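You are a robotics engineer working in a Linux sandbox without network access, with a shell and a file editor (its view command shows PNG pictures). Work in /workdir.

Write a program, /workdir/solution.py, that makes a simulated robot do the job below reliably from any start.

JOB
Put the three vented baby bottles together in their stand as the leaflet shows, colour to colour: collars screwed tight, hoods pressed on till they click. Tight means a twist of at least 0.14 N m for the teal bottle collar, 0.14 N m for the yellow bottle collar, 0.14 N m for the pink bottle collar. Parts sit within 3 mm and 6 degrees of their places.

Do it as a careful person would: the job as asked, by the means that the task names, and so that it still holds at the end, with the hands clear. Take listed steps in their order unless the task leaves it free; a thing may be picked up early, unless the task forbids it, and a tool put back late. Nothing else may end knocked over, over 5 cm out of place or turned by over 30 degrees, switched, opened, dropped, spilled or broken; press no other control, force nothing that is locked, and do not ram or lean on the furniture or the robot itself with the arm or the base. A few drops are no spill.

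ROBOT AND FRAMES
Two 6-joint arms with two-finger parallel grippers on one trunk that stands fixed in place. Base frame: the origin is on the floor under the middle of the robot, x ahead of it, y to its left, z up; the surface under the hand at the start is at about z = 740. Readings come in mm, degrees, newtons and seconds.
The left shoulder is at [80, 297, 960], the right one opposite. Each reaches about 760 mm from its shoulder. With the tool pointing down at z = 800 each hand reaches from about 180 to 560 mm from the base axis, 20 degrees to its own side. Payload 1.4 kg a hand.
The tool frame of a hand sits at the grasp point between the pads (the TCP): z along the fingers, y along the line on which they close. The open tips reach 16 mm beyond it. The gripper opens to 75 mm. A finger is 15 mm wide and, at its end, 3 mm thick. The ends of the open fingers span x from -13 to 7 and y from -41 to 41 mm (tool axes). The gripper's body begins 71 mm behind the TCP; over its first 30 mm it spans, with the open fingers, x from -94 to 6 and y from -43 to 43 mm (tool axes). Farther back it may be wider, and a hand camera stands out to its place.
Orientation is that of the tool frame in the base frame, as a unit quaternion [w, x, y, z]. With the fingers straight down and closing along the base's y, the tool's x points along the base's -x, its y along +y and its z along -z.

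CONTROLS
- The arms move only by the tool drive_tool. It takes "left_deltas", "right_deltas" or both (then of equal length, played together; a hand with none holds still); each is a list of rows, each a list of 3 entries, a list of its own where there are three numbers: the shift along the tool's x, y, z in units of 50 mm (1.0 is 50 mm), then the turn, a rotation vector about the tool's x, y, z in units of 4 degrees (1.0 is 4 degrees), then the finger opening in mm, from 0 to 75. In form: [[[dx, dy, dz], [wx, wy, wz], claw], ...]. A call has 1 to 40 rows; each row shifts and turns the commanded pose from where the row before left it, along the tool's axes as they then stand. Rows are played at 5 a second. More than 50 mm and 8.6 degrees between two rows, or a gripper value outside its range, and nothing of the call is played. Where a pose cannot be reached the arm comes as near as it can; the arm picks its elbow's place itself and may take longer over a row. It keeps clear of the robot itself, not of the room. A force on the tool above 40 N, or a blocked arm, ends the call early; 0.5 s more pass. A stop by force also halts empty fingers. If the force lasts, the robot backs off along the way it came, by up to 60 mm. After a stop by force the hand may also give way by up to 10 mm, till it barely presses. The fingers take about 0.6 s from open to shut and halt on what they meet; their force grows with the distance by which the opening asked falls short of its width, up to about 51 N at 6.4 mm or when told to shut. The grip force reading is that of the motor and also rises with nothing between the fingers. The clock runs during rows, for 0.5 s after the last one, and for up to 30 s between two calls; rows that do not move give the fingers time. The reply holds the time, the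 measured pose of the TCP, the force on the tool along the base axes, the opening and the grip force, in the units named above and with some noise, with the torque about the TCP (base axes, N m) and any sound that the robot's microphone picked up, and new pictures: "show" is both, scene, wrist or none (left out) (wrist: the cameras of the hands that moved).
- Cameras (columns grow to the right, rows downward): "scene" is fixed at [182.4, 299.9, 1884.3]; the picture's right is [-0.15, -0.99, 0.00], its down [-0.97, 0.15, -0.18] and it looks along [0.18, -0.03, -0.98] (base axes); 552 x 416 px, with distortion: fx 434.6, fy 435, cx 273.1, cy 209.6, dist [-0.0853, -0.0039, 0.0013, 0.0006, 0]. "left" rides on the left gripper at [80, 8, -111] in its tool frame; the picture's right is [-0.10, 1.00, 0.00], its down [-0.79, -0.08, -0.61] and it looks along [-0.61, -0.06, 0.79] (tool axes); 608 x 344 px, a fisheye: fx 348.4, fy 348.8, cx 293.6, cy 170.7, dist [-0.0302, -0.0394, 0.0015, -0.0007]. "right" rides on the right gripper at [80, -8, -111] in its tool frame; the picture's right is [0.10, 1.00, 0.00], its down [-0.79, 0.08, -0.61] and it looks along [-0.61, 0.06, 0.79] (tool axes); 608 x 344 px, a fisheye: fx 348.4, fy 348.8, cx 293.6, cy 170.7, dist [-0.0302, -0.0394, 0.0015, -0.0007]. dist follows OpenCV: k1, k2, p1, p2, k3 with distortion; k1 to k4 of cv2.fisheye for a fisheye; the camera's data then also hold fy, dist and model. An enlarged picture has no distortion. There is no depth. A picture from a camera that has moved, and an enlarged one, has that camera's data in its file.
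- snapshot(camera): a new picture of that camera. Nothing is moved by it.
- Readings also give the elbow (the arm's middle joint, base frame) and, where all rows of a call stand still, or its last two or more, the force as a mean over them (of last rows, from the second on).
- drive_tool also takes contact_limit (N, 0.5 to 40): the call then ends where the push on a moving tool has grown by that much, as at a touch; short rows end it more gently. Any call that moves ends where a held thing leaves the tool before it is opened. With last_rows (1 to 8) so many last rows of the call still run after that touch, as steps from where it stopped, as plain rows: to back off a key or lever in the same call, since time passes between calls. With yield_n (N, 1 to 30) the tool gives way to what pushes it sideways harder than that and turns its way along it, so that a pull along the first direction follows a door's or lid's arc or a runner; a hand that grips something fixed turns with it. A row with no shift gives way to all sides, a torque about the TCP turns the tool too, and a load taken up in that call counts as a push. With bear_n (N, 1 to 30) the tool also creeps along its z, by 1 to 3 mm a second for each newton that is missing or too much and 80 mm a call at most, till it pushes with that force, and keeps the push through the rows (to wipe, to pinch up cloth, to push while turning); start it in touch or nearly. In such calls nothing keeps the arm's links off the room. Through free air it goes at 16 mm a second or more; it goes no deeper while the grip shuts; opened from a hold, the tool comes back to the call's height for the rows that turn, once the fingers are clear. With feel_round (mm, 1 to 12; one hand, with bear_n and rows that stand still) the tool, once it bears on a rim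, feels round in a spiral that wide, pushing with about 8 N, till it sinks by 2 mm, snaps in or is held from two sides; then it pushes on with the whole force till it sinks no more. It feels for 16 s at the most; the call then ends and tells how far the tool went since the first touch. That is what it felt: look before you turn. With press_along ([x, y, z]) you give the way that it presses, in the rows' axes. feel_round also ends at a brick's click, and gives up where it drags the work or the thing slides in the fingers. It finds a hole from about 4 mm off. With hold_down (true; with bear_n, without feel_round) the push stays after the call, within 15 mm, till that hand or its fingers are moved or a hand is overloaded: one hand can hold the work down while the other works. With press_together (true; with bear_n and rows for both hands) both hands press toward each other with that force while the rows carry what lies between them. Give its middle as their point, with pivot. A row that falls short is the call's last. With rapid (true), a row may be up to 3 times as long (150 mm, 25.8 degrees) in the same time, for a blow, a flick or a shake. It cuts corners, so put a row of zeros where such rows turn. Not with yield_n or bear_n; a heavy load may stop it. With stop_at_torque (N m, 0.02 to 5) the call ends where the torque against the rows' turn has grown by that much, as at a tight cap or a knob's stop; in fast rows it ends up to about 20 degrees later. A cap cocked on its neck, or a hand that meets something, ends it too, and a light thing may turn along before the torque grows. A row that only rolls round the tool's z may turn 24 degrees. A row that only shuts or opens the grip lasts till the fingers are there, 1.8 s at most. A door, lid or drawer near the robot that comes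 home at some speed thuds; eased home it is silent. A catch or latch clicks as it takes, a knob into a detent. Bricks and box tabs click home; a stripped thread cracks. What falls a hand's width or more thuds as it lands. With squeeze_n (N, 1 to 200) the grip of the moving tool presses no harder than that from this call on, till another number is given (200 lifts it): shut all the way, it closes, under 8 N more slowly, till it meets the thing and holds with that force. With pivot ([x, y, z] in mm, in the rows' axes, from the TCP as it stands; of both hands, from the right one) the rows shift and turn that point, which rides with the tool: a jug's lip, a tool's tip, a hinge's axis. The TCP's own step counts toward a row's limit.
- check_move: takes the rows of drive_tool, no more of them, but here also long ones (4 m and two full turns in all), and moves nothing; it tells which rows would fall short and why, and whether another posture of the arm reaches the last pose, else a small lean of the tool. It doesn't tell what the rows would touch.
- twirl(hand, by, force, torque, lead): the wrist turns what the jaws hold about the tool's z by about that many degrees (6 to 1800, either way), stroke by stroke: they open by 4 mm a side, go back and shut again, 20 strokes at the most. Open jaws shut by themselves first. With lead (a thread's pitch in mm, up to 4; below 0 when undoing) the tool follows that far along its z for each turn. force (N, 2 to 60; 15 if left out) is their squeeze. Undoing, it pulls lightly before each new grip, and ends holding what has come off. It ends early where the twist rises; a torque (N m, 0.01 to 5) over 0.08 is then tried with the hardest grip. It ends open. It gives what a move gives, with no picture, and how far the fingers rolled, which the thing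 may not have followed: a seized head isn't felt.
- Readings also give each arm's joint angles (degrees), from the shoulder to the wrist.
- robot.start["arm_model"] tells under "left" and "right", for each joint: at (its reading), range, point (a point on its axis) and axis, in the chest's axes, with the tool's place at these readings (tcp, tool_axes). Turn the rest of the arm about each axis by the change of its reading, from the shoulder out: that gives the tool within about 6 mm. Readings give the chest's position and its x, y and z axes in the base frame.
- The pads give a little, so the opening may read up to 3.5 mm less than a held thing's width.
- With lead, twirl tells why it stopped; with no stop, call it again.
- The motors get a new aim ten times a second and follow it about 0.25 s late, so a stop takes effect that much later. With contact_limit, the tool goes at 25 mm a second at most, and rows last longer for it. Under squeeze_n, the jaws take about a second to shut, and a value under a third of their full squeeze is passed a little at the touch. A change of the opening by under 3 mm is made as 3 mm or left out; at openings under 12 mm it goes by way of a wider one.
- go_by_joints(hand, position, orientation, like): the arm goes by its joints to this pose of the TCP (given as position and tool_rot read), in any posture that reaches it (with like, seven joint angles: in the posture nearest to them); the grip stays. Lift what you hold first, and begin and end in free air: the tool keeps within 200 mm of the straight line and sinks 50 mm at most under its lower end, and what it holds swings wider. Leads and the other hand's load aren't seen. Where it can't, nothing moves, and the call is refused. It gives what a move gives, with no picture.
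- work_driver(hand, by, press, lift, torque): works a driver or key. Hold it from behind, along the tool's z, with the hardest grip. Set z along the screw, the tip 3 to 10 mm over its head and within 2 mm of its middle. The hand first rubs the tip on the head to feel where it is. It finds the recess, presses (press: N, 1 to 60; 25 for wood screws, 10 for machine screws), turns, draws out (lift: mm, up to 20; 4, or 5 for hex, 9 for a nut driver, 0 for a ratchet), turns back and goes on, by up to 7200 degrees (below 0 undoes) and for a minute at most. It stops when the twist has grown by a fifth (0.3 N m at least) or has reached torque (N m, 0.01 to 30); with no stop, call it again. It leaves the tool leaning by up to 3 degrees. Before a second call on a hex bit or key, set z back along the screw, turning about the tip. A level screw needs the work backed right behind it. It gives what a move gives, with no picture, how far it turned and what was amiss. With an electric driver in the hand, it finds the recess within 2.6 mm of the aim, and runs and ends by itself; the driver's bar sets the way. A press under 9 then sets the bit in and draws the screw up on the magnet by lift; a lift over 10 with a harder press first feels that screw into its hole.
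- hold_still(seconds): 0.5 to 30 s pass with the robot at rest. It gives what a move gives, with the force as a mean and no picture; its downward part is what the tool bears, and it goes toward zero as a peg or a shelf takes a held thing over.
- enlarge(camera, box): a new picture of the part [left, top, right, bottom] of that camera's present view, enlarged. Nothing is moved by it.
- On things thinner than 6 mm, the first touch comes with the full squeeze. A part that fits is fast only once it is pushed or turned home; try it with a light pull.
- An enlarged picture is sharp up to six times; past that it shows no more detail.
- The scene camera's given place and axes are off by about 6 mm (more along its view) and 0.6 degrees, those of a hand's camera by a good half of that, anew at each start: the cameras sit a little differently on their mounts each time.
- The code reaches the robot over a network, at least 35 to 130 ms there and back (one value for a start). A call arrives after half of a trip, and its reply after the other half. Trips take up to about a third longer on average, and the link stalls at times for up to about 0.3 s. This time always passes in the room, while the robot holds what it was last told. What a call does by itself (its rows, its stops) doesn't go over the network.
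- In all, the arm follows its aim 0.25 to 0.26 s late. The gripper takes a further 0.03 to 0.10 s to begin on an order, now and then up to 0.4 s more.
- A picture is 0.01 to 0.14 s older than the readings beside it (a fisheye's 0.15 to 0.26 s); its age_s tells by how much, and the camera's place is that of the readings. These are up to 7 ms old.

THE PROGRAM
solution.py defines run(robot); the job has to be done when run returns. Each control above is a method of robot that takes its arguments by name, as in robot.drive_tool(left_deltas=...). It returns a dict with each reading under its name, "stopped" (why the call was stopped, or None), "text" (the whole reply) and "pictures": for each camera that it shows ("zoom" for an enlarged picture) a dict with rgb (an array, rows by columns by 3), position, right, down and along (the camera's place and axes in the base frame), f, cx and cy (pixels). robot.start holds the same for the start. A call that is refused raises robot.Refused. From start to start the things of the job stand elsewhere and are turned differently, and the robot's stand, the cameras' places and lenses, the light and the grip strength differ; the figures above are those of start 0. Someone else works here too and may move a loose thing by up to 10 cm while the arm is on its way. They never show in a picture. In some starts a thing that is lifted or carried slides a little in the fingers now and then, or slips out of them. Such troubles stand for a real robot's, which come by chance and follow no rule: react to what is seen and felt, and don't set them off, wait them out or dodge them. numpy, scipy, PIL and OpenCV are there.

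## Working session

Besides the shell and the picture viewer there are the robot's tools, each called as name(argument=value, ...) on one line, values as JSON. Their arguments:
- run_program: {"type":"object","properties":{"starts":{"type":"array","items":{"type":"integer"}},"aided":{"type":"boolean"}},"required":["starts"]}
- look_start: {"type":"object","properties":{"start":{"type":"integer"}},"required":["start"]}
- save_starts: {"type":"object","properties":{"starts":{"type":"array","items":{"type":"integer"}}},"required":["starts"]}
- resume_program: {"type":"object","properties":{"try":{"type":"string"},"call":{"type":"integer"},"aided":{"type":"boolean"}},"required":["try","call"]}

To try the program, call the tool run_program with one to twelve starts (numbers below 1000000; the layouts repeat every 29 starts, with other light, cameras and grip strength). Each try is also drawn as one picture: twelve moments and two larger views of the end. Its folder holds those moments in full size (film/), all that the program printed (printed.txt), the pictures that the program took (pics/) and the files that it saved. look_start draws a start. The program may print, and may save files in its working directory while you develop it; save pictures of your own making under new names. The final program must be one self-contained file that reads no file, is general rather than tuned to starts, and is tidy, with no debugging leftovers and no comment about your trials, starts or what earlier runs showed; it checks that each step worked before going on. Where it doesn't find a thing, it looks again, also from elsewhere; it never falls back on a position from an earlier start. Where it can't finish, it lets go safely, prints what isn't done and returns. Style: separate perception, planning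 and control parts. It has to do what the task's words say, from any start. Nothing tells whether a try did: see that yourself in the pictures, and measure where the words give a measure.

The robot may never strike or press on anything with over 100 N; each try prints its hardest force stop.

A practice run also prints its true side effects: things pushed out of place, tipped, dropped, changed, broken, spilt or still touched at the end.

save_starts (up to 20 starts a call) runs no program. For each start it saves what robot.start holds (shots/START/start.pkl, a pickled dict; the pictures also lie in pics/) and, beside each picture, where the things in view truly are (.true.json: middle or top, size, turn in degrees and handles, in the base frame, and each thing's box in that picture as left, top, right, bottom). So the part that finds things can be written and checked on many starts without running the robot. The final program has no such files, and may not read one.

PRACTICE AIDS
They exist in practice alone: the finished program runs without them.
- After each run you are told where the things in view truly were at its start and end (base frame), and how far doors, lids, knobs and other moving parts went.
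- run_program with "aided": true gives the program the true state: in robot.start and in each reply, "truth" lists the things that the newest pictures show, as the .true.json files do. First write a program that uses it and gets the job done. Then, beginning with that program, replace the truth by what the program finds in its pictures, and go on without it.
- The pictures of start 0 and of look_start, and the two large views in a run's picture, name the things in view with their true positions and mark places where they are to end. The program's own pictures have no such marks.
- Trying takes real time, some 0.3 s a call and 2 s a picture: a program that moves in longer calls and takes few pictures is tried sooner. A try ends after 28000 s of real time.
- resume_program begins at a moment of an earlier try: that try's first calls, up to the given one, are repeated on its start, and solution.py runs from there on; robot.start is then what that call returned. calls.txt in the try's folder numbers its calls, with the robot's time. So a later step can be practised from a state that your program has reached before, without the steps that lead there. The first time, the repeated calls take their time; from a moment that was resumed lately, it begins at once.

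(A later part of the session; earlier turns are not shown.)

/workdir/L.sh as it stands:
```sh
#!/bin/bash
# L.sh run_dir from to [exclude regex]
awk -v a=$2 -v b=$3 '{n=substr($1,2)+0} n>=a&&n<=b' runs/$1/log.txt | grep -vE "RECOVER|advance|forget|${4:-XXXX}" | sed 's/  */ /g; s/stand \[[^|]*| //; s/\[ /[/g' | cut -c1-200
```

run_program(starts=[1,2,3])

```text
start 1: the program ran to its end; ended at 159 s after 52 calls; force stops 0; side effects: none; picture: runs/037_start1/film.png
truly, at the start (base frame, mm): bottle stand middle [420.0, 99.0, 756.0], turned -90.0 degrees; teal vented bottle middle [270.0, 411.0, 794.0], turned 73.0 degrees; vent tube middle [239.0, 213.0, 783.0], turned -145.0 degrees; latex teat middle [189.0, -92.0, 760.0], turned 125.0 degrees; yellow vented bottle middle [534.0, 137.0, 794.0], turned -63.0 degrees; vent tube middle [262.0, 341.0, 783.0], turned -13.0 degrees; latex teat middle [539.0, -253.0, 760.0], turned -170.0 degrees; pink vented bottle middle [363.0, 427.0, 794.0], turned -89.0 degrees; vent tube middle [491.0, 500.0, 783.0], turned -174.0 degrees; latex teat middle [225.0, 103.0, 760.0], turned 77.0 degrees; teal bottle collar middle [296.0, -234.0, 750.0], turned -119.0 degrees; teal teat hood middle [558.0, -140.0, 762.0], turned 178.0 degrees; yellow bottle collar middle [281.0, -26.0, 750.0], turned -59.0 degrees; yellow teat hood middle [484.0, -387.0, 762.0], turned 41.0 degrees; pink bottle collar middle [319.0, -361.0, 750.0], turned 34.0 degrees; pink teat hood middle [528.0, 2.0, 762.0], turned 87.0 degrees
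truly, at the end (base frame, mm): bottle stand middle [420.0, 99.0, 756.0], turned -90.0 degrees; teal vented bottle middle [270.0, 411.0, 794.0], turned 73.0 degrees; vent tube middle [239.0, 213.0, 783.0], turned -145.0 degrees; latex teat middle [189.0, -92.0, 760.0], turned 125.0 degrees; yellow vented bottle middle [534.0, 137.0, 794.0], turned -63.0 degrees; vent tube middle [262.0, 341.0, 783.0], turned -13.0 degrees; latex teat middle [539.0, -253.0, 760.0], turned -170.0 degrees; pink vented bottle middle [363.0, 427.0, 794.0], turned -89.0 degrees; vent tube middle [491.0, 500.0, 783.0], turned -174.0 degrees; latex teat middle [225.0, 103.0, 760.0], turned 77.0 degrees; teal bottle collar middle [296.0, -234.0, 750.0], turned -119.0 degrees; teal teat hood middle [558.0, -140.0, 762.0], turned 178.0 degrees; yellow bottle collar middle [281.0, -26.0, 750.0], turned -59.0 degrees; yellow teat hood middle [484.0, -387.0, 762.0], turned 41.0 degrees; pink bottle collar middle [319.0, -361.0, 750.0], turned 34.0 degrees; pink teat hood middle [528.0, 2.0, 762.0], turned 87.0 degrees
left 0 mean [ 0.05 -0.11 -0.12  0.1   0.07  0.13] std [0.1  0.19 0.25 0.24 0.16 0.13]
left 1 mean [-0.04 -0.15 -0.05  0.17 -0.01  0.02] std [0.07 0.2  0.17 0.22 0.19 0.12]
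right 0 mean [-0.06 -0.06 -0.2   0.02 -0.3  -0.01] std [0.1  0.24 0.16 0.17 0.49 0.12]
right 1 mean [-0.03 -0.09  0.13 -0.18 -0.02 -0.01] std [0.14 0.14 0.28 0.23 0.13 0.15]

start 2: the program ran to its end; ended at 161 s after 52 calls; force stops 0; side effects: none; picture: runs/037_start2/film.png
truly, at the start (base frame, mm): bottle stand middle [483.0, 249.0, 756.0], turned -94.0 degrees; teal vented bottle middle [452.0, 462.0, 794.0], turned -39.0 degrees; vent tube middle [541.0, 517.0, 783.0], turned 170.0 degrees; latex teat middle [670.0, 71.0, 760.0], turned -135.0 degrees; yellow vented bottle middle [331.0, 459.0, 794.0], turned -174.0 degrees; vent tube middle [573.0, 646.0, 783.0], turned 140.0 degrees; latex teat middle [353.0, 130.0, 760.0], turned -18.0 degrees; pink vented bottle middle [377.0, 355.0, 794.0], turned -26.0 degrees; vent tube middle [498.0, 663.0, 783.0], turned 60.0 degrees; latex teat middle [451.0, 49.0, 760.0], turned 174.0 degrees; teal bottle collar middle [631.0, -112.0, 750.0], turned -41.0 degrees; teal teat hood middle [326.0, -215.0, 762.0], turned 124.0 degrees; yellow bottle collar middle [599.0, 229.0, 750.0], turned -112.0 degrees; yellow teat hood middle [459.0, -40.0, 762.0], turned 81.0 degrees; pink bottle collar middle [306.0, 222.0, 750.0], turned -14.0 degrees; pink teat hood middle [556.0, -241.0, 762.0], turned 33.0 degrees
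truly, at the end (base frame, mm): bottle stand middle [483.0, 249.0, 756.0], turned -94.0 degrees; teal vented bottle middle [452.0, 462.0, 794.0], turned -39.0 degrees; vent tube middle [541.0, 517.0, 783.0], turned 170.0 degrees; latex teat middle [670.0, 71.0, 760.0], turned -135.0 degrees; yellow vented bottle middle [331.0, 459.0, 794.0], turned -174.0 degrees; vent tube middle [573.0, 646.0, 783.0], turned 140.0 degrees; latex teat middle [353.0, 130.0, 760.0], turned -18.0 degrees; pink vented bottle middle [377.0, 355.0, 794.0], turned -26.0 degrees; vent tube middle [498.0, 663.0, 783.0], turned 60.0 degrees; latex teat middle [451.0, 49.0, 760.0], turned 174.0 degrees; teal bottle collar middle [631.0, -112.0, 750.0], turned -41.0 degrees; teal teat hood middle [326.0, -215.0, 762.0], turned 124.0 degrees; yellow bottle collar middle [599.0, 229.0, 750.0], turned -112.0 degrees; yellow teat hood middle [459.0, -40.0, 762.0], turned 81.0 degrees; pink bottle collar middle [306.0, 222.0, 750.0], turned -14.0 degrees; pink teat hood middle [556.0, -241.0, 762.0], turned 33.0 degrees
left 0 mean [-0.02 -0.08 -0.06 -0.05  0.02  0.02] std [0.13 0.14 0.33 0.26 0.17 0.12]
left 1 mean [ 0.04 -0.14 -0.   -0.01  0.03  0.04] std [0.14 0.2  0.29 0.23 0.16 0.13]
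right 0 mean [ 0.08 -0.17  0.2  -0.11 -0.15  0.07] std [0.1  0.2  0.31 0.35 0.41 0.14]
right 1 mean [-0.07 -0.23  0.17 -0.06 -0.09 -0.03] std [0.1  0.16 0.25 0.21 0.12 0.16]

start 3: the program ran to its end; ended at 162 s after 52 calls; force stops 0; side effects: none; picture: runs/037_start3/film.png
truly, at the start (base frame, mm): bottle stand middle [526.0, 250.0, 756.0], turned 7.0 degrees; teal vented bottle middle [405.0, 580.0, 794.0], turned 39.0 degrees; vent tube middle [664.0, 530.0, 783.0], turned 73.0 degrees; latex teat middle [299.0, 253.0, 760.0], turned -137.0 degrees; yellow vented bottle middle [371.0, 368.0, 794.0], turned -172.0 degrees; vent tube middle [347.0, 499.0, 783.0], turned 93.0 degrees; latex teat middle [397.0, -17.0, 760.0], turned -46.0 degrees; pink vented bottle middle [441.0, 490.0, 794.0], turned -77.0 degrees; vent tube middle [620.0, 595.0, 783.0], turned -148.0 degrees; latex teat middle [467.0, 105.0, 760.0], turned 67.0 degrees; teal bottle collar middle [677.0, -173.0, 750.0], turned 3.0 degrees; teal teat hood middle [591.0, 21.0, 762.0], turned 137.0 degrees; yellow bottle collar middle [377.0, 89.0, 750.0], turned 53.0 degrees; yellow teat hood middle [594.0, -224.0, 762.0], turned 42.0 degrees; pink bottle collar middle [654.0, 126.0, 750.0], turned -163.0 degrees; pink teat hood middle [488.0, -187.0, 762.0], turned 136.0 degrees
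truly, at the end (base frame, mm): bottle stand middle [526.0, 250.0, 756.0], turned 7.0 degrees; teal vented bottle middle [405.0, 580.0, 794.0], turned 39.0 degrees; vent tube middle [664.0, 530.0, 783.0], turned 73.0 degrees; latex teat middle [299.0, 253.0, 760.0], turned -137.0 degrees; yellow vented bottle middle [371.0, 368.0, 794.0], turned -172.0 degrees; vent tube middle [347.0, 499.0, 783.0], turned 93.0 degrees; latex teat middle [397.0, -17.0, 760.0], turned -46.0 degrees; pink vented bottle middle [441.0, 490.0, 794.0], turned -77.0 degrees; vent tube middle [620.0, 595.0, 783.0], turned -148.0 degrees; latex teat middle [467.0, 105.0, 760.0], turned 67.0 degrees; teal bottle collar middle [677.0, -173.0, 750.0], turned 3.0 degrees; teal teat hood middle [591.0, 21.0, 762.0], turned 137.0 degrees; yellow bottle collar middle [377.0, 89.0, 750.0], turned 53.0 degrees; yellow teat hood middle [594.0, -224.0, 762.0], turned 42.0 degrees; pink bottle collar middle [654.0, 126.0, 750.0], turned -163.0 degrees; pink teat hood middle [488.0, -187.0, 762.0], turned 136.0 degrees
left 0 mean [ 0.08 -0.1   0.01 -0.   -0.    0.03] std [0.11 0.13 0.23 0.27 0.1  0.1 ]
left 1 mean [-0.04 -0.12 -0.09  0.21 -0.09 -0.02] std [0.09 0.08 0.13 0.24 0.15 0.12]
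right 0 mean [ 0.01 -0.13  0.08  0.   -0.19 -0.09] std [0.12 0.15 0.24 0.17 0.3  0.11]
right 1 mean [-0.01 -0.16  0.14 -0.03 -0.17  0.07] std [0.07 0.13 0.27 0.28 0.28 0.14]
```

```bash
cd /workdir && grep right runs/037_start1/log.txt | sed 's/  */ /g'; grep "right 1" runs/037_start3/log.txt | sed 's/  */ /g'; grep -nE "\[drive|\[go_by" runs/033_start1/log.txt | cut -c1-160 | head -12
```

```text
right 0 [ 1 1 -1 -1 -1 -1] [-0.06 0.04 0.11 -0.04 -0.77 0.06]
right 0 [ 1 -1 -1 1 -1 1] [-0.01 -0.15 0.02 -0.06 -0.13 0.08]
right 0 [-1 -1 -1 -1 1 1] [ 0.01 -0.64 -0.2 -0.37 0.01 -0.08]
right 0 [ 1 1 1 -1 1 -1] [ 0.08 0.03 -0.23 0.14 -0.07 0.14]
right 0 [-1 1 1 1 1 -1] [-0.07 0.09 -0.41 0.29 -0.25 -0.06]
right 0 [ 1 -1 -1 1 1 -1] [ 0.03 -0.01 -0.34 0.14 -0.15 0.17]
right 0 [ 1 -1 1 1 -1 1] [-0.09 -0.33 -0.21 -0.19 -0.01 0.09]
right 0 [ 1 -1 1 -1 1 1] [-0.04 -0.21 -0.39 0.07 -0.08 -0.02]
right 0 [-1 1 -1 -1 -1 -1] [-0.34 0.15 -0.03 0.22 -0.26 -0.12]
right 0 [-1 -1 1 -1 1 1] [-0.15 -0.13 -0.28 -0.01 -0.06 -0.21]
right 0 [ 1 1 1 -1 -1 -1] [-0.07 0.23 -0.34 -0. -1.79 0.02]
right 0 [-1 1 -1 1 -1 1] [-0. 0.19 -0.05 0.05 -0.08 -0.19]
right 1 [-1 -1 1 -1 -1 1] [-0.02 -0.11 -0.33 0.16 0.23 -0.02]
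right 1 [ 1 1 -1 1 1 -1] [ 0.12 -0.16 0.42 -0.21 0.02 0.05]
right 1 [-1 -1 1 -1 1 1] [-0.15 -0.12 0.18 0.22 -0.14 0.06]
right 1 [ 1 1 1 1 1 -1] [ 0.03 0.09 -0.21 0.01 -0.15 0.14]
right 1 [-1 -1 -1 -1 -1 1] [-0.07 -0.04 0.25 -0.19 -0.22 -0.36]
right 1 [ 1 -1 1 1 1 -1] [ 0.2 -0.32 -0.25 -0.02 0.1 0.06]
right 1 [ 1 1 -1 -1 -1 1] [-0.07 0.03 0.64 -0.52 0. -0.01]
right 1 [-1 -1 1 1 1 -1] [ 0.11 -0.25 0.17 -0.39 0.1 -0.09]
right 1 [ 1 -1 -1 1 1 1] [-0.17 -0.29 0.27 -0.22 -0. -0.17]
right 1 [-1 1 1 -1 -1 -1] [-0.14 -0. -0.06 -0.17 -0.06 0.18]
right 1 [ 1 1 -1 -1 1 1] [-0.28 0.15 0.31 -0.51 -0.19 -0.12]
right 1 [-1 -1 -1 1 1 1] [ 0.1 -0.09 0.13 -0.3 0.09 0.18]
right 1 [-1 -1 1 -1 -1 1] [ 0.06 0.13 -0.47 0.49 0.25 0.08]
right 1 [ 1 1 -1 1 1 -1] [-0.06 -0.27 0.32 -0.3 -0.39 -0.05]
right 1 [-1 -1 1 -1 1 1] [-0.06 -0.11 -0.11 0.22 -0.33 0.06]
right 1 [ 1 1 1 1 1 -1] [-0.05 -0.19 -0.1 -0.2 -0.47 -0.16]
right 1 [-1 -1 -1 -1 -1 1] [ 0.01 -0.12 0.27 0.32 0.19 0.14]
right 1 [ 1 -1 1 1 1 -1] [-0.02 -0.26 0. -0.23 -0.28 0.05]
right 1 [ 1 1 -1 -1 -1 1] [-0.05 -0.26 0.44 0.08 0.2 0.29]
right 1 [-1 -1 1 1 1 -1] [ 0.03 -0.17 0.06 -0.29 -0.41 -0.09]
right 1 [ 1 -1 -1 1 1 1] [-0.05 -0.08 0.34 -0.26 -0.41 0.23]
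right 1 [-1 1 1 -1 -1 -1] [-0.03 -0.36 0.07 0.12 0.24 -0.12]
right 1 [ 1 1 -1 -1 1 1] [-0.02 -0.26 0.47 0.16 -0.27 0.17]
right 1 [-1 1 -1 1 1 1] [ 0.18 -0.02 0.4 -0.41 -0.29 0.18]
306:#628 1310s   [drive_tool] ['heard: snap']
327:#664 1368s   [drive_tool] ['heard: snap']
```

```bash
cd /workdir && ./L.sh 033_start1 610 830 "locate|held q" | cut -c1-150 | head -70
```

```text
#612 1286s gap 49.8
#613 1288s INSERT right pink well@[418. 23.8 739.8]
#617 1295s sight hood lean 23 est [4. 2. 52.7] tilt [0.2 -0. ] ERR [0.9 -0.5 -1.8] truetilt 1 q90
#619 1298s sight hood lean 23 est [1.6 0.9 9.8] tilt [-0.4 -0. ] ERR [1.3 -0.6 -1.7] truetilt 1 q95
#620 1301s settle x1 step mm [0.4 6.8 -0.2]
#621 1301s sight hood lean 23 est [1.2 -0.4 9.7] tilt [-0.5 -0.1] ERR [1. -0.5 -1.8] truetilt 1 q95
#623 1303s sight hood lean 24 est [0.6 -0.3 -2.4] tilt [1.9 -0.4] ERR [2.8 -0.6 -1.9] truetilt 0 q91
#623 1303s lowered True F [-0.2 -1. 0.7]
#628 1310s [drive_tool] ['heard: snap']
#629 1312s pressed True
#631 1316s PICK Move(1 right yellow hood@[488.6 -381.6 740.1] lean28 )
#636 1324s FORGOT yellow hood@[488.6 -381.7 740. ] in review merit 53.0
#636 1324s note yellow hood@[495.3 -327.3 740.4] (1.0,)
#636 1324s >>> Trying again: the yellow hood is not to be seen in front of the hand.
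#639 1329s SEARCH [yellow hood]
#641 1331s searched; missing []
#641 1331s PICK Move(1 right yellow hood@[495.3 -326.9 740.4] lean28 )
#649 1344s gap 49.7
#650 1346s INSERT right yellow well@[417.1 103.8 740. ]
#654 1354s sight hood lean 29 est [-1.1 -2.6 46.8] tilt [0.6 -0.6] ERR [-0.9 -0.6 -0.7] truetilt 0 q88
#656 1357s sight hood lean 28 est [0.7 -1.2 8.6] tilt [-0.2 0.5] ERR [-0.7 -0.5 -0.9] truetilt 0 q84
#657 1360s settle x1 step mm [0.6 4.4 -0.5]
#658 1360s sight hood lean 28 est [0.2 -0.1 7.3] tilt [-0.1 0.5] ERR [-0.8 -0.3 -0.2] truetilt 0 q85
#660 1362s sight hood lean 30 est [-0.7 0. -1.2] tilt [1.9 0.1] ERR [0.5 -0.8 -0.7] truetilt 0 q83
#660 1362s lowered True F [-0.3 1. 1.8]
#664 1368s [drive_tool] ['heard: snap']
#665 1370s pressed True
#667 1374s PICK Move(3 left teal hood@[560. -133.4 740.1] lean45 )
#682 1413s settle x8 step mm [0.6 1.1 -4.2]
#684 1416s gap 49.8
#685 1418s INSERT left teal well@[416.5 183.3 739.8]
#689 1427s sight hood lean 45 est [-1.2 -3.3 52.3] tilt [-0.2 -0. ] ERR [-0.9 -0.5 0.8] truetilt 0 q94
#691 1430s sight hood lean 45 est [-0.5 -1.7 11.1] tilt [-0.3 -0.2] ERR [-0.5 -0.4 -0.4] truetilt 0 q86
#698 1447s settle x7 step mm [-0.1 11.2 -0.1]
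#699 1447s sight hood lean 44 est [2.3 1. 13.5] tilt [-1.6 -0.5] ERR [-0.6 0.3 -0.1] truetilt 1 q94
#701 1449s sight hood lean 45 est [0.9 -1.3 2.2] tilt [1.1 -0.5] ERR [0.1 0.1 -1.3] truetilt 1 q97
#701 1449s lowered False F [-1.8 0.3 1.4]
#703 1452s sight hood lean 44 est [2. -1.7 11.3] tilt [-1.2 0.2] ERR [-0.4 0.7 -0.2] truetilt 1 q94
#711 1471s settle x8 step mm [1.4 9. -0.4]
#712 1471s sight hood lean 44 est [2.2 -1.1 11.8] tilt [-1.6 0.1] ERR [-0.4 -0.1 -0.7] truetilt 1 q97
#717 1483s settle x5 step mm [-0.1 9.9 -0. ]
#719 1485s sight hood lean 45 est [1. -1.6 2.9] tilt [0.7 -0.1] ERR [0.7 -0.9 -0.6] truetilt 0 q90
#719 1485s lowered False F [-1.3 0.2 1.6]
#721 1487s sight hood lean 44 est [0.5 -1.9 12.1] tilt [-1.3 -0.1] ERR [0.2 -0.5 -0.4] truetilt 1 q97
#727 1502s settle x6 step mm [-0.6 12.8 -0.3]
#728 1502s sight hood lean 44 est [3.8 1.6 15.1] tilt [-2.1 -0.5] ERR [0.5 -0.5 -0.4] truetilt 2 q85
#730 1504s sight hood lean 46 est [1.8 -1.6 3.5] tilt [0.8 -0.4] ERR [0.1 -0.8 -1. ] truetilt 0 q89
#730 1504s lowered False F [-0.7 1.8 1.7]
#732 1506s sight hood lean 44 est [1. -2.2 13.1] tilt [-1.4 -0.3] ERR [0. -0.1 -0.4] truetilt 1 q95
#738 1521s settle x6 step mm [0.5 11.4 -0.2]
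#739 1521s sight hood lean 44 est [1.5 0.7 14. ] tilt [-1.8 -0.7] ERR [0. -0.1 -0.6] truetilt 1 q94
#741 1524s sight hood lean 45 est [0.5 -3.5 3.8] tilt [0.5 -0.6] ERR [-0.4 -0.7 -0.7] truetilt 0 q87
#741 1524s lowered False F [-0.7 0.9 2.5]
#741 1524s >>> Trying again: the teal hood doesn't click.
#743 1527s INSERT left teal well@[416.4 183.1 739.8]
#747 1534s sight hood lean 45 est [-2.7 -5.2 49.5] tilt [0.2 -0.3] ERR [-0.7 -1.3 -0. ] truetilt 1 q89
#749 1537s sight hood lean 45 est [-1.2 -3. 11.3] tilt [0.9 -0.6] ERR [-0.5 -0.5 -0.2] truetilt 1 q81
#757 1556s settle x8 step mm [0.7 12.9 -0.7]
#758 1556s sight hood lean 44 est [2.8 -0.2 14.4] tilt [-1.3 -1.1] ERR [-0.5 -0.3 -0.1] truetilt 2 q89
#763 1569s settle x5 step mm [0.6 10.8 -0.3]
#765 1571s sight hood lean 45 est [1.4 -5. 3.4] tilt [0.5 -1.2] ERR [0.9 0.3 -1.1] truetilt 1 q91
#765 1571s lowered False F [-1.5 0.7 3.9]
#767 1573s sight hood lean 45 est [-1.1 -4.2 8.2] tilt [0.2 -0.5] ERR [0.9 -0.4 -1.3] truetilt 1 q85
#774 1590s settle x7 step mm [-0.5 6.1 0.6]
#775 1590s sight hood lean 45 est [1.6 1.5 9.6] tilt [-1.2 -2.8] ERR [0.3 -0.2 -0.9] truetilt 3 q84
#780 1602s settle x5 step mm [0.6 5. -0.1]
#782 1604s sight hood lean 46 est [1.7 -5.6 3.4] tilt [0.2 -3.3] ERR [0.6 -0.3 -1.1] truetilt 3 q83
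#782 1604s lowered False F [-0.7 1. 3.9]
#784 1607s sight hood lean 45 est [-2.5 -5.3 6.3] tilt [0.1 -0.9] ERR [1.1 -0.3 -1.2] truetilt 1 q87
#792 1626s settle x8 step mm [-2.4 3.5 -2.1]
```

```bash
cd /workdir && ./L.sh 033_start2 160 280 | cut -c1-170 | grep -vE "sight|onseat|truth" | tail -32; ./L.sh 033_start3 66 110 | cut -c1-170
```

```text
#174 352s >>> Trying again: the fingers missed the vent.
#177 358s PICK Move(1 left vent@[578.9 632.5 740.1] lean34 )
#179 360s FORGOT vent@[578.9 632.5 740.1] in review merit 24.9
#179 360s >>> Trying again: the vent is not where it was.
#182 366s SEARCH [vent]
#186 374s note vent@[596.3 646.2 742.3] ax[-44.4 -33.5 13.9] (np.float64(0.7667722009186052),)
#188 380s searched; missing []
#188 380s PICK Move(4 left vent@[597.7 645.5 741. ] ax[-44.4 -33.5 13.9] lean20 )
#197 398s settle x3 step mm [1. 1.3 1.4]
#199 402s gap 12.9
#200 404s INSERT left pink well@[477.7 157.3 739.9]
#204 416s held q [88] d [-2.1 -0.5 0.9] ang 1.9 
#204 416s locate pink bottle q0.36 n59 d [4.6 4.8 -0. ] 
#208 426s settle x2 step mm [-0.3 10.7 -0.5]
#211 428s lowered True F [-3.3 0.8 0.7]
#214 433s PICK Move(0 left teat@[449.8 37. 740.1] lean15 )
#228 466s settle x8 step mm [-0.9 0.9 -2.6]
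#230 469s gap 25.5
#231 471s INSERT left teal well@[490.8 316.8 739.8]
#238 484s settle x1 step mm [0. 10.7 0.1]
#241 486s lowered True F [-2.4 -0.4 1.3]
#244 491s PICK Move(0 left teat@[352.9 119.1 740. ] lean15 )
#253 510s settle x3 step mm [1.2 0.6 0. ]
#255 514s gap 25.2
#256 516s INSERT left yellow well@[484.1 237.2 739.9]
#260 522s locate yellow bottle q0.59 n98 d [0.6 -1.3 1.4] 
#264 527s lowered True F [-3.2 0.4 1.3]
#267 532s PICK Move(2 left teat@[668.8 56.2 740. ] lean40 )
#278 556s >>> Trying again: the way leads out of reach.
#279 558s >>> Stopping: the way leads out of reach
#279 558s >>> Stopping: the way leads out of reach
#279 558s >>> Not done: pink teat, teal collar, yellow collar, pink collar, teal hood, yellow hood, pink hood.
#66 144s gap 51.2
#67 146s INSERT left yellow well@[518.1 254.9 740. ]
#71 152s held q [61 61 40 28 48] d [-0. 0.1 0.3] ang 0.1 
#71 152s sight bottle lean 15 est [-1.4 2.2 36.2] tilt [0.2 0.1] q61
#73 155s held q [55 55 39 50 29] d [-0. -0. -0.] ang 0.2 
#73 155s sight bottle lean 15 est [-4. 1.1 29.1] tilt [0.4 0.2] q56
#76 163s settle x3 step mm [0.8 5.9 0.1]
#77 163s held q [59 59 32 47 21] d [0. 0. -0.] ang 0.0 
#77 163s sight bottle lean 15 est [1.3 -0.5 26.9] tilt [-0.8 0.3] q60
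#80 168s held q [47 38 47 35 52] d [0. 0. 0.] ang 0.0 FAILED
#80 168s >>> Trying again: the yellow bottle is not to be seen in the fingers.
#82 173s INSERT left yellow well@[517.8 254.9 740. ]
#86 179s held q [58 58 37 26 46] d [0. 0. -0.] ang 0.1 
#86 179s sight bottle lean 15 est [-2. 1.6 36.8] tilt [0.2 0.2] q59
#88 181s held q [58 58 33 48 35] d [-0.1 0. -0. ] ang 0.3 
#88 181s sight bottle lean 15 est [-6.2 0.9 27.5] tilt [0.9 0.3] q59
#91 189s settle x3 step mm [0.2 6.5 0.1]
#92 189s held q [58 58 35 38 22] d [0. -0.1 0. ] ang 0.2 
#92 189s sight bottle lean 15 est [2.3 -0.2 27.5] tilt [-0.7 0.3] q58
#95 195s held q [48 48 42 39 45] d [0. 0. 0.] ang 0.0 FAILED
#95 195s >>> Trying again: the yellow bottle is not to be seen in the fingers.
#97 199s INSERT left yellow well@[517.9 255. 739.9]
#101 205s held q [57 57 45 39 49] d [0. 0. -0.] ang 0.2 
#101 205s sight bottle lean 15 est [-4.3 1.5 35.8] tilt [0.4 0. ] q57
#103 208s held q [58 58 43 50 34] d [-0. 0. -0.] ang 0.1 
#103 208s sight bottle lean 15 est [-3.4 0.8 29.8] tilt [0.6 0.2] q58
#106 216s settle x3 step mm [-1.4 8.9 1.3]
#107 216s held q [60 60 33 23 50] d [-0. -0.1 -0. ] ang 0.1 
#107 216s sight bottle lean 15 est [5.3 -0.2 30.1] tilt [-1. 0.2] q60
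#110 224s settle x3 step mm [-1.4 9.2 1. ]
```

```bash
cd /workdir && cp -r src src_033 && cat src/c_finding.py | sed -n 1,285p
```

```text
# ======================================================================================
# Perception, part 2: finding things by their colour and confirming them by their edges.
# ======================================================================================

COLOURS = ("teal", "yellow", "pink")
HUES = {"teal": (180, 16, 0.2), "pink": (13, 22, 0.18), "yellow": (-72, 18, 0.24)}
MATERIALS = {"bottle": "white", "capped": "white", "vent": "blue", "teat": "yellow"}
OTHER_TILTS = {"well": (), "bottle": (90, 180), "capped": (90,), "vent": (78, 180), "teat": (108,),
               "collar": (90, 180), "hood": (92, 180)}
SHOULDER = 92.0
RACK_HEIGHT = 82.0
HANGING = RACK_HEIGHT - 66.5


def ramp(values, low, high):
    return np.clip((values - low) / (high - low), 0, 1).astype(np.float32)


class Palette:
    """How well each pixel of a view matches each material, with the blue table as the white balance."""

    def __init__(self, view):
        logs = np.log(cv2.GaussianBlur(view.rgb.astype(np.float32), (0, 0), 0.7) + 8)
        chroma, light = logs[..., 0] - logs[..., 1] + 1j * (logs[..., 2] - logs[..., 1]), logs.max(2)
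        table = (np.abs(chroma - (-0.2 + 0.13j)) < 0.16) & (light > 3.7)
        if table.mean() > 0.02:
            chroma = chroma - np.median(chroma.real[table]) - 1j * np.median(chroma.imag[table]) + (-0.2 + 0.13j)
        light = light - (np.median(light[table]) if table.mean() > 0.02 else 4.6)
        self.chroma = chroma - (0.02 - 0.07j)
        depth, lit = np.abs(self.chroma), ramp(light, -1.5, -1.1)
        self.maps = {name: self.near_hue(hue, width) * ramp(depth, 0.7 * least, 1.3 * least) * lit
                     for name, (hue, width, least) in HUES.items()}
        bluish = self.near_hue(140, 14) * lit
        self.maps["blue"] = bluish * ramp(depth + 0.15 * np.clip(light, -0.4, 0.7), 0.39, 0.47)
        self.maps["table"] = bluish * ramp(depth, 0.1, 0.18) * (1 - self.maps["blue"])
        greenish = ramp((self.chroma * np.exp(130j * DEG)).real, 0.045, 0.085)
        self.maps["green"] = greenish * ramp(-depth, -0.3, -0.22) * ramp(light, -0.4, -0.1)
        self.maps["white"] = (1 - greenish) * ramp(-depth, -0.22, -0.14) * ramp(light, -0.1, 0.25)
        self.maps["paper"] = ramp(self.chroma.real, -0.1, -0.04) * ramp(light, -0.1, 0.25)

    def near_hue(self, hue, width):
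        return ramp(-np.abs(np.angle(self.chroma * np.exp(-1j * hue * DEG))), -(width + 8) * DEG, -width * DEG)


def material(body):
    return MATERIALS.get(body.kind, body.colour)


def resting(part, xy, tilt=0.0, yaw=0.0):
    """A part at rest on the table with its middle over xy and its axis tilted toward the yaw."""
    axis, lowest = UP * np.cos(tilt) + heading(yaw) * np.sin(tilt), part.shape.corners @ [-np.sin(tilt), np.cos(tilt)]
    return part.moved(np.r_[xy - axis[:2] * part.shape.height / 2, TABLE - lowest.min()], axis)


def stands(body):
    return abs(body.axis[2]) > 0.999 and not hangs(body)


def hangs(body):
    return body.kind == "vent" and body.axis[2] > 0.9 and body.foot[2] > TABLE + 8


def colour_share(view, body, others, image):
    """How much of a body, just inside its outline, is marked in an image; None if too little of it shows."""
    edges = Edges.of(view, body, others)
    pixels = edges.pixels - edges.across * max(1.5, 2 / view.pixel_size(body.middle()))
    pixels = pixels[edges.outline & ((edges.points - body.foot) @ body.axis < SHOULDER)]
    return float(sample(image, pixels).mean()) if len(pixels) >= 12 else None


def miscoloured(view, body, others):
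    """Whether a coloured part plainly has one of the other colours."""
    return body.kind not in MATERIALS and any((colour_share(view, body, others, view.palette().maps[colour]) or 0) > 0.6
                                              for colour in besides(COLOURS, body.colour))


def blot_out(view, body, image):
    rings = heading(np.arange(0, 360, 20) * DEG) @ body.axes().T
    circles = [view.project(body.at(h) + (r + 1) * rings) for r, h in body.shape.corners]
    if (body.middle() - view.eye) @ view.axes[:, 2] > 40:
        for pair in zip(circles, circles[1:]):
            cv2.fillConvexPoly(image, cv2.convexHull(np.vstack(pair).round().astype(np.int32)), 0)


def band_colour(view, bottle, others):
    """The colour of the band round a bottle's shoulder, where the view shows it plainly."""
    out = heading(np.arange(0, 360, 8) * DEG) @ bottle.axes().T
    band, wall = bottle.at(76.8) + 26.3 * out, bottle.at(68) + 26.3 * out
    plain = view.clear(view.project(band)) & (np.linalg.norm(view.project(band) - view.project(wall), axis=1) > 3)
    plain &= (unit(view.eye - band) * out).sum(1) > 0.25
    for screen in others:
        plain[plain] = ~screen.screens(band[plain], view.eye)
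    if plain.sum() >= 5:
        chroma = view.palette().chroma
        tints = np.array([sample(np.dstack([chroma.real, chroma.imag]).astype(np.float32), view.project(points[plain]))
                          for points in (band, wall)])
        tint = np.median(tints[0] - tints[1], axis=0) @ [1, 1j]
        for colour in COLOURS:
            if abs(tint) > 0.12 and abs(np.angle(tint * np.exp(-1j * HUES[colour][0] * DEG))) < 28 * DEG:
                return colour
    return None


class Slab:
    """A flat rectangle, given by its middle and its two half sides."""

    def __init__(self, middle, first, second):
        self.frame = np.array([middle, first, second], float)

    def placed(self, xy, yaw):
        middle, first, second = self.frame @ rot_z(yaw).T
        return Slab(middle + [*xy, TABLE], first, second)

    def points(self, spacing):
        a, b = (np.linspace(-1, 1, int(2 * np.linalg.norm(side) / spacing) + 2) for side in self.frame[1:])
        return np.array([(1, *pair) for pair in itertools.product(a, b)]) @ self.frame

    def coordinates(self, points):
        middle, first, second = self.frame
        return (points - middle) @ np.linalg.inv([first, second, unit(np.cross(first, second))])

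    def screens(self, points, eye):
        near, far = self.coordinates(points), self.coordinates(eye)
        crossing = near + (far - near) * near[:, 2:] / (near[:, 2:] - far[2] + 1e-9)
        return (near[:, 2] * far[2] < 0) & (np.abs(crossing[:, :2]) < 1).all(1)


RACK = [Slab((0, 0, RACK_HEIGHT), (25, 0, 0), (0, 89, 0)), Slab((0, 0, 3), (39, 0, 0), (0, 90, 0)),
        Slab((0, 88, 42), (25, 0, 0), (0, 0, 40)), Slab((0, -88, 42), (25, 0, 0), (0, 0, 40))]
LEAFLET = [Slab((72, 0, 130), (72, 0, 130), (0, 210, 0)), Slab((75, 0, 2), (75, 0, 0), (0, 210, 0))]


class Plan:
    """Views redrawn as seen from above, in layers at different heights over the table."""

    CELL = 3.0
    LOW, HIGH = np.array([150.0, -600.0]), np.array([840.0, 800.0])

    def __init__(self, views, around=None, reach=None):
        self.views, self.layers = views, {}
        self.maps = [{name: image.copy() for name, image in view.palette().maps.items()} for view in views]
        self.corner, end = (self.LOW, self.HIGH) if around is None else (around[:2] - reach, around[:2] + reach)
        self.cells = np.stack(np.meshgrid(*(np.arange(a, b, self.CELL) for a, b in zip(self.corner, end)),
                                          indexing="ij"), -1)

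    def layer(self, height, name=None):
        """In how many views each cell shows this material, or without a name shows at all."""
        if height not in self.layers:
            points = np.dstack([self.cells, np.full(self.cells.shape[:2], TABLE + height)])
            pixels = [view.project(points) for view in self.views]
            self.layers[height] = [(p, view.clear(p) & ((points - view.eye) @ view.axes[:, 2] > 20))
                                   for view, p in zip(self.views, pixels)]
        if (height, name) not in self.layers:
            self.layers[height, name] = sum(shown * (np.float32(1) if name is None else sample(maps[name], p))
                                            for maps, (p, shown) in zip(self.maps, self.layers[height]))
        return self.layers[height, name]

    def grid(self, radius):
        steps = np.arange(-int(radius / self.CELL), int(radius / self.CELL) + 1) * self.CELL
        return np.stack(np.meshgrid(steps, steps, indexing="ij"), -1)

    def overlap(self, height, name, stencil):
        return cv2.filter2D(self.layer(height, name), -1, stencil.astype(np.float32), borderType=cv2.BORDER_CONSTANT)

    def likeness(self, body):
        """How much each cell looks as if this body, given with its middle over the origin, stood there."""
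        grid = self.grid(np.hypot(body.shape.radius, np.hypot(*body.axis[:2]) * body.shape.height / 2) + 10)
        merit, shown, cells = 0, 0, 1e-9
        for height in range(8, 108, 10):
            inside = body.shape.contains((np.dstack([grid, np.full(grid.shape[:2], TABLE + height)]) - body.foot)
                                         @ body.axes()).astype(np.uint8)
            if inside.any():
                halo = cv2.dilate(inside, np.ones((7, 7))) - cv2.dilate(inside, np.ones((3, 3)))
                merit += self.overlap(height, material(body), inside - 0.6 * halo * (inside.sum() / halo.sum()))
                shown += self.overlap(height, None, inside)
                cells += inside.sum()
        return merit / np.maximum(shown, 0.7 * cells)

    def fixture(self, patches):
        """The best place and yaw for patches (height, material, x, y, half depth, half width), and its merit."""
        grid, best = self.grid(max(abs(patch[3]) + patch[5] for patch in patches) + 20), (0, None, None)
        for yaw in np.arange(-40, 40.1, 2.5) * DEG:
            own = grid @ rot_z(yaw)[:2, :2]
            stencils = [(height, name, (np.abs(own - (x, y)) < half).all(-1)) for height, name, x, y, *half in patches]
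            shares = [self.overlap(height, name, stencil) / (self.overlap(height, None, stencil) + 0.2 * stencil.sum())
                      for height, name, stencil in stencils]
            merit = np.prod(shares[:3], axis=0) * (1 + sum(shares[3:])) / (1 + len(shares[3:]))
            best = max(best, (merit.max(), self.cells.reshape(-1, 2)[merit.argmax()], yaw), key=lambda found: found[0])
        return best


def find_fixtures(views):
    """The slabs of the drying rack and of the leaflet on its easel."""
    plan = Plan(views)
    rack = plan.fixture([(RACK_HEIGHT, "green", 0, 0, 25, 89), (3, "green", 0, 0, 39, 90)])
    leaflet = plan.fixture([(0, "paper", 14, 0, 14, 205), (0, "table", -10, 0, 10, 205), (120, "paper", 66, 0, 20, 205)]
                           + [(0, name, 8, side * y, 8, 15) for name, y in (("paper", 195), ("table", 228)) for side in (-1, 1)])
    return [[slab.placed(*found[1:]) for slab in slabs] if found[0] > 0.08 else []
            for slabs, found in ((RACK, rack), (LEAFLET, leaflet))]


def confirm(view, guess, others):
    """Fits a guessed part to the view; returns how well its whole outline is borne out, and the part."""
    edges = Edges.of(view, guess, others)
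    if edges.outline.sum() < 14:
        return 0, guess
    steps = np.arange(-6, 6.1, min(1.5, 1.5 * view.pixel_size(guess.foot)))
    shifts = np.array(list(itertools.product(steps, steps, [0])))
    moves = view.project(guess.middle() + shifts) - view.project(guess.middle())
    guess = guess.moved(guess.foot + shifts[edges.evidence(view, edges.pixels + moves[:, None]).argmax()])
    fit = Fit(view, guess, others, (4, 4, 0.5), 0 if stands(guess) else 5 * DEG)
    return fit.quality * min(1, 0.25 + fit.shown), fit.body


def seek(view, guess, others, turns, shifts, spread, pivot, squash=np.eye(3)):
    """The best fit of a part that may be off its guess by one of the turns (about its pivot) and one of the shifts."""
    def fitted(body):
        return Fit(view, body, others, spread, 4 * DEG, pivot=pivot, squash=squash)

    best, guesses = fitted(guess), []
    if best.quality < 0.75:
        for vector in turns:
            axis = turn(vector) @ guess.axis
            turned = guess.moved(guess.at(pivot) - pivot * axis, axis)
            edges = Edges.of(view, turned, others, 8, squash=squash)
            if len(edges) >= 10:
                merits = edges.evidence(view, view.project(edges.points + shifts[:, None]))
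                guesses.append((merits.max(), turned.moved(turned.foot + shifts[merits.argmax()])))
    for _, body in sorted(guesses, key=lambda pair: -pair[0])[:4]:
        best = max(best, fitted(body), key=lambda fit: fit.quality + 0.1 * (fit is best))
    return best


def clash(a, b):
    """Whether two parts would take up the same room."""
    spans = [np.array([body.at(h) for h in np.linspace(0.2, 0.8, 4) * body.shape.height]) for body in (a, b)]
    nearest = np.linalg.norm((spans[0][:, None] - spans[1])[..., :2], axis=2).min()
    return nearest < 0.7 * max(a.shape.radius, b.shape.radius) + 6


def overlap_in(view, a, b):
    """Whether two parts would cover much the same pixels of a view."""
    heads = [view.project(body.at(75) if body.kind == "vent" else body.middle()) for body in (a, b)]
    return np.linalg.norm(heads[0] - heads[1]) * view.pixel_size(a.foot) < max(a.shape.radius, b.shape.radius)


def has_support(body, slabs):
    """Whether a part is on the table, or else has the rack's top under its head."""
    return not hangs(body) or any(np.linalg.norm(slab.points(4) - body.at(67), axis=1).min() < 19 for slab in slabs[:1])


def likely_places(plan, part, toppled):
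    """Ways in which a part could be at rest, in the order in which the colours speak for them."""
    models = [resting(part, (0, 0))]
    if part.kind == "vent":
        models.append(models[0].moved(models[0].foot + HANGING * UP))
    if toppled:
        models += [resting(part, (0, 0), tilt * DEG, yaw * DEG) for tilt in OTHER_TILTS[part.kind]
                   for yaw in (range(0, 360, 15) if tilt < 180 else [0])]
    guesses = []
    for model in models:
        merit = cv2.GaussianBlur(plan.likeness(model), (0, 0), 0.7)
        peaks = (merit == cv2.dilate(merit, np.ones((9, 9)))) & (merit > 0.25)
        guesses += [(m, model.moved(model.foot + [*xy, 0])) for m, xy in zip(merit[peaks], plan.cells[peaks])]
    return [guess for _, guess in sorted(guesses, key=lambda pair: -pair[0])]


def find_parts(plan, wanted, known, slabs, toppled=False):
    """Parts like the wanted ones that a view shows besides the known ones, with their merits."""
    view, maps, found, parts = plan.views[0], plan.maps[0], [], {}
    for body in known:
        blot_out(view, body, maps[material(body)])
    for part in wanted:
        guesses = (guess for guess in likely_places(plan, part, toppled)
                   if has_support(guess, slabs) and not any(clash(guess, body) for body in known))
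        count = 40 if toppled else 6 if part.colour else 16
        found += [confirm(view, guess, known + slabs) for guess in itertools.islice(guesses, count)]
    for merit, body in sorted(found, key=lambda pair: -pair[0] - 0.1 * hangs(pair[1])):
        if merit > 0.62 and not any(clash(body, other) for other in (*parts, *known)):
            if (colour_share(view, body, [*parts, *known, *slabs], maps[material(body)]) or 0) > 0.55:
                parts[body] = merit
                blot_out(view, body, maps[material(body)])
    return parts
```

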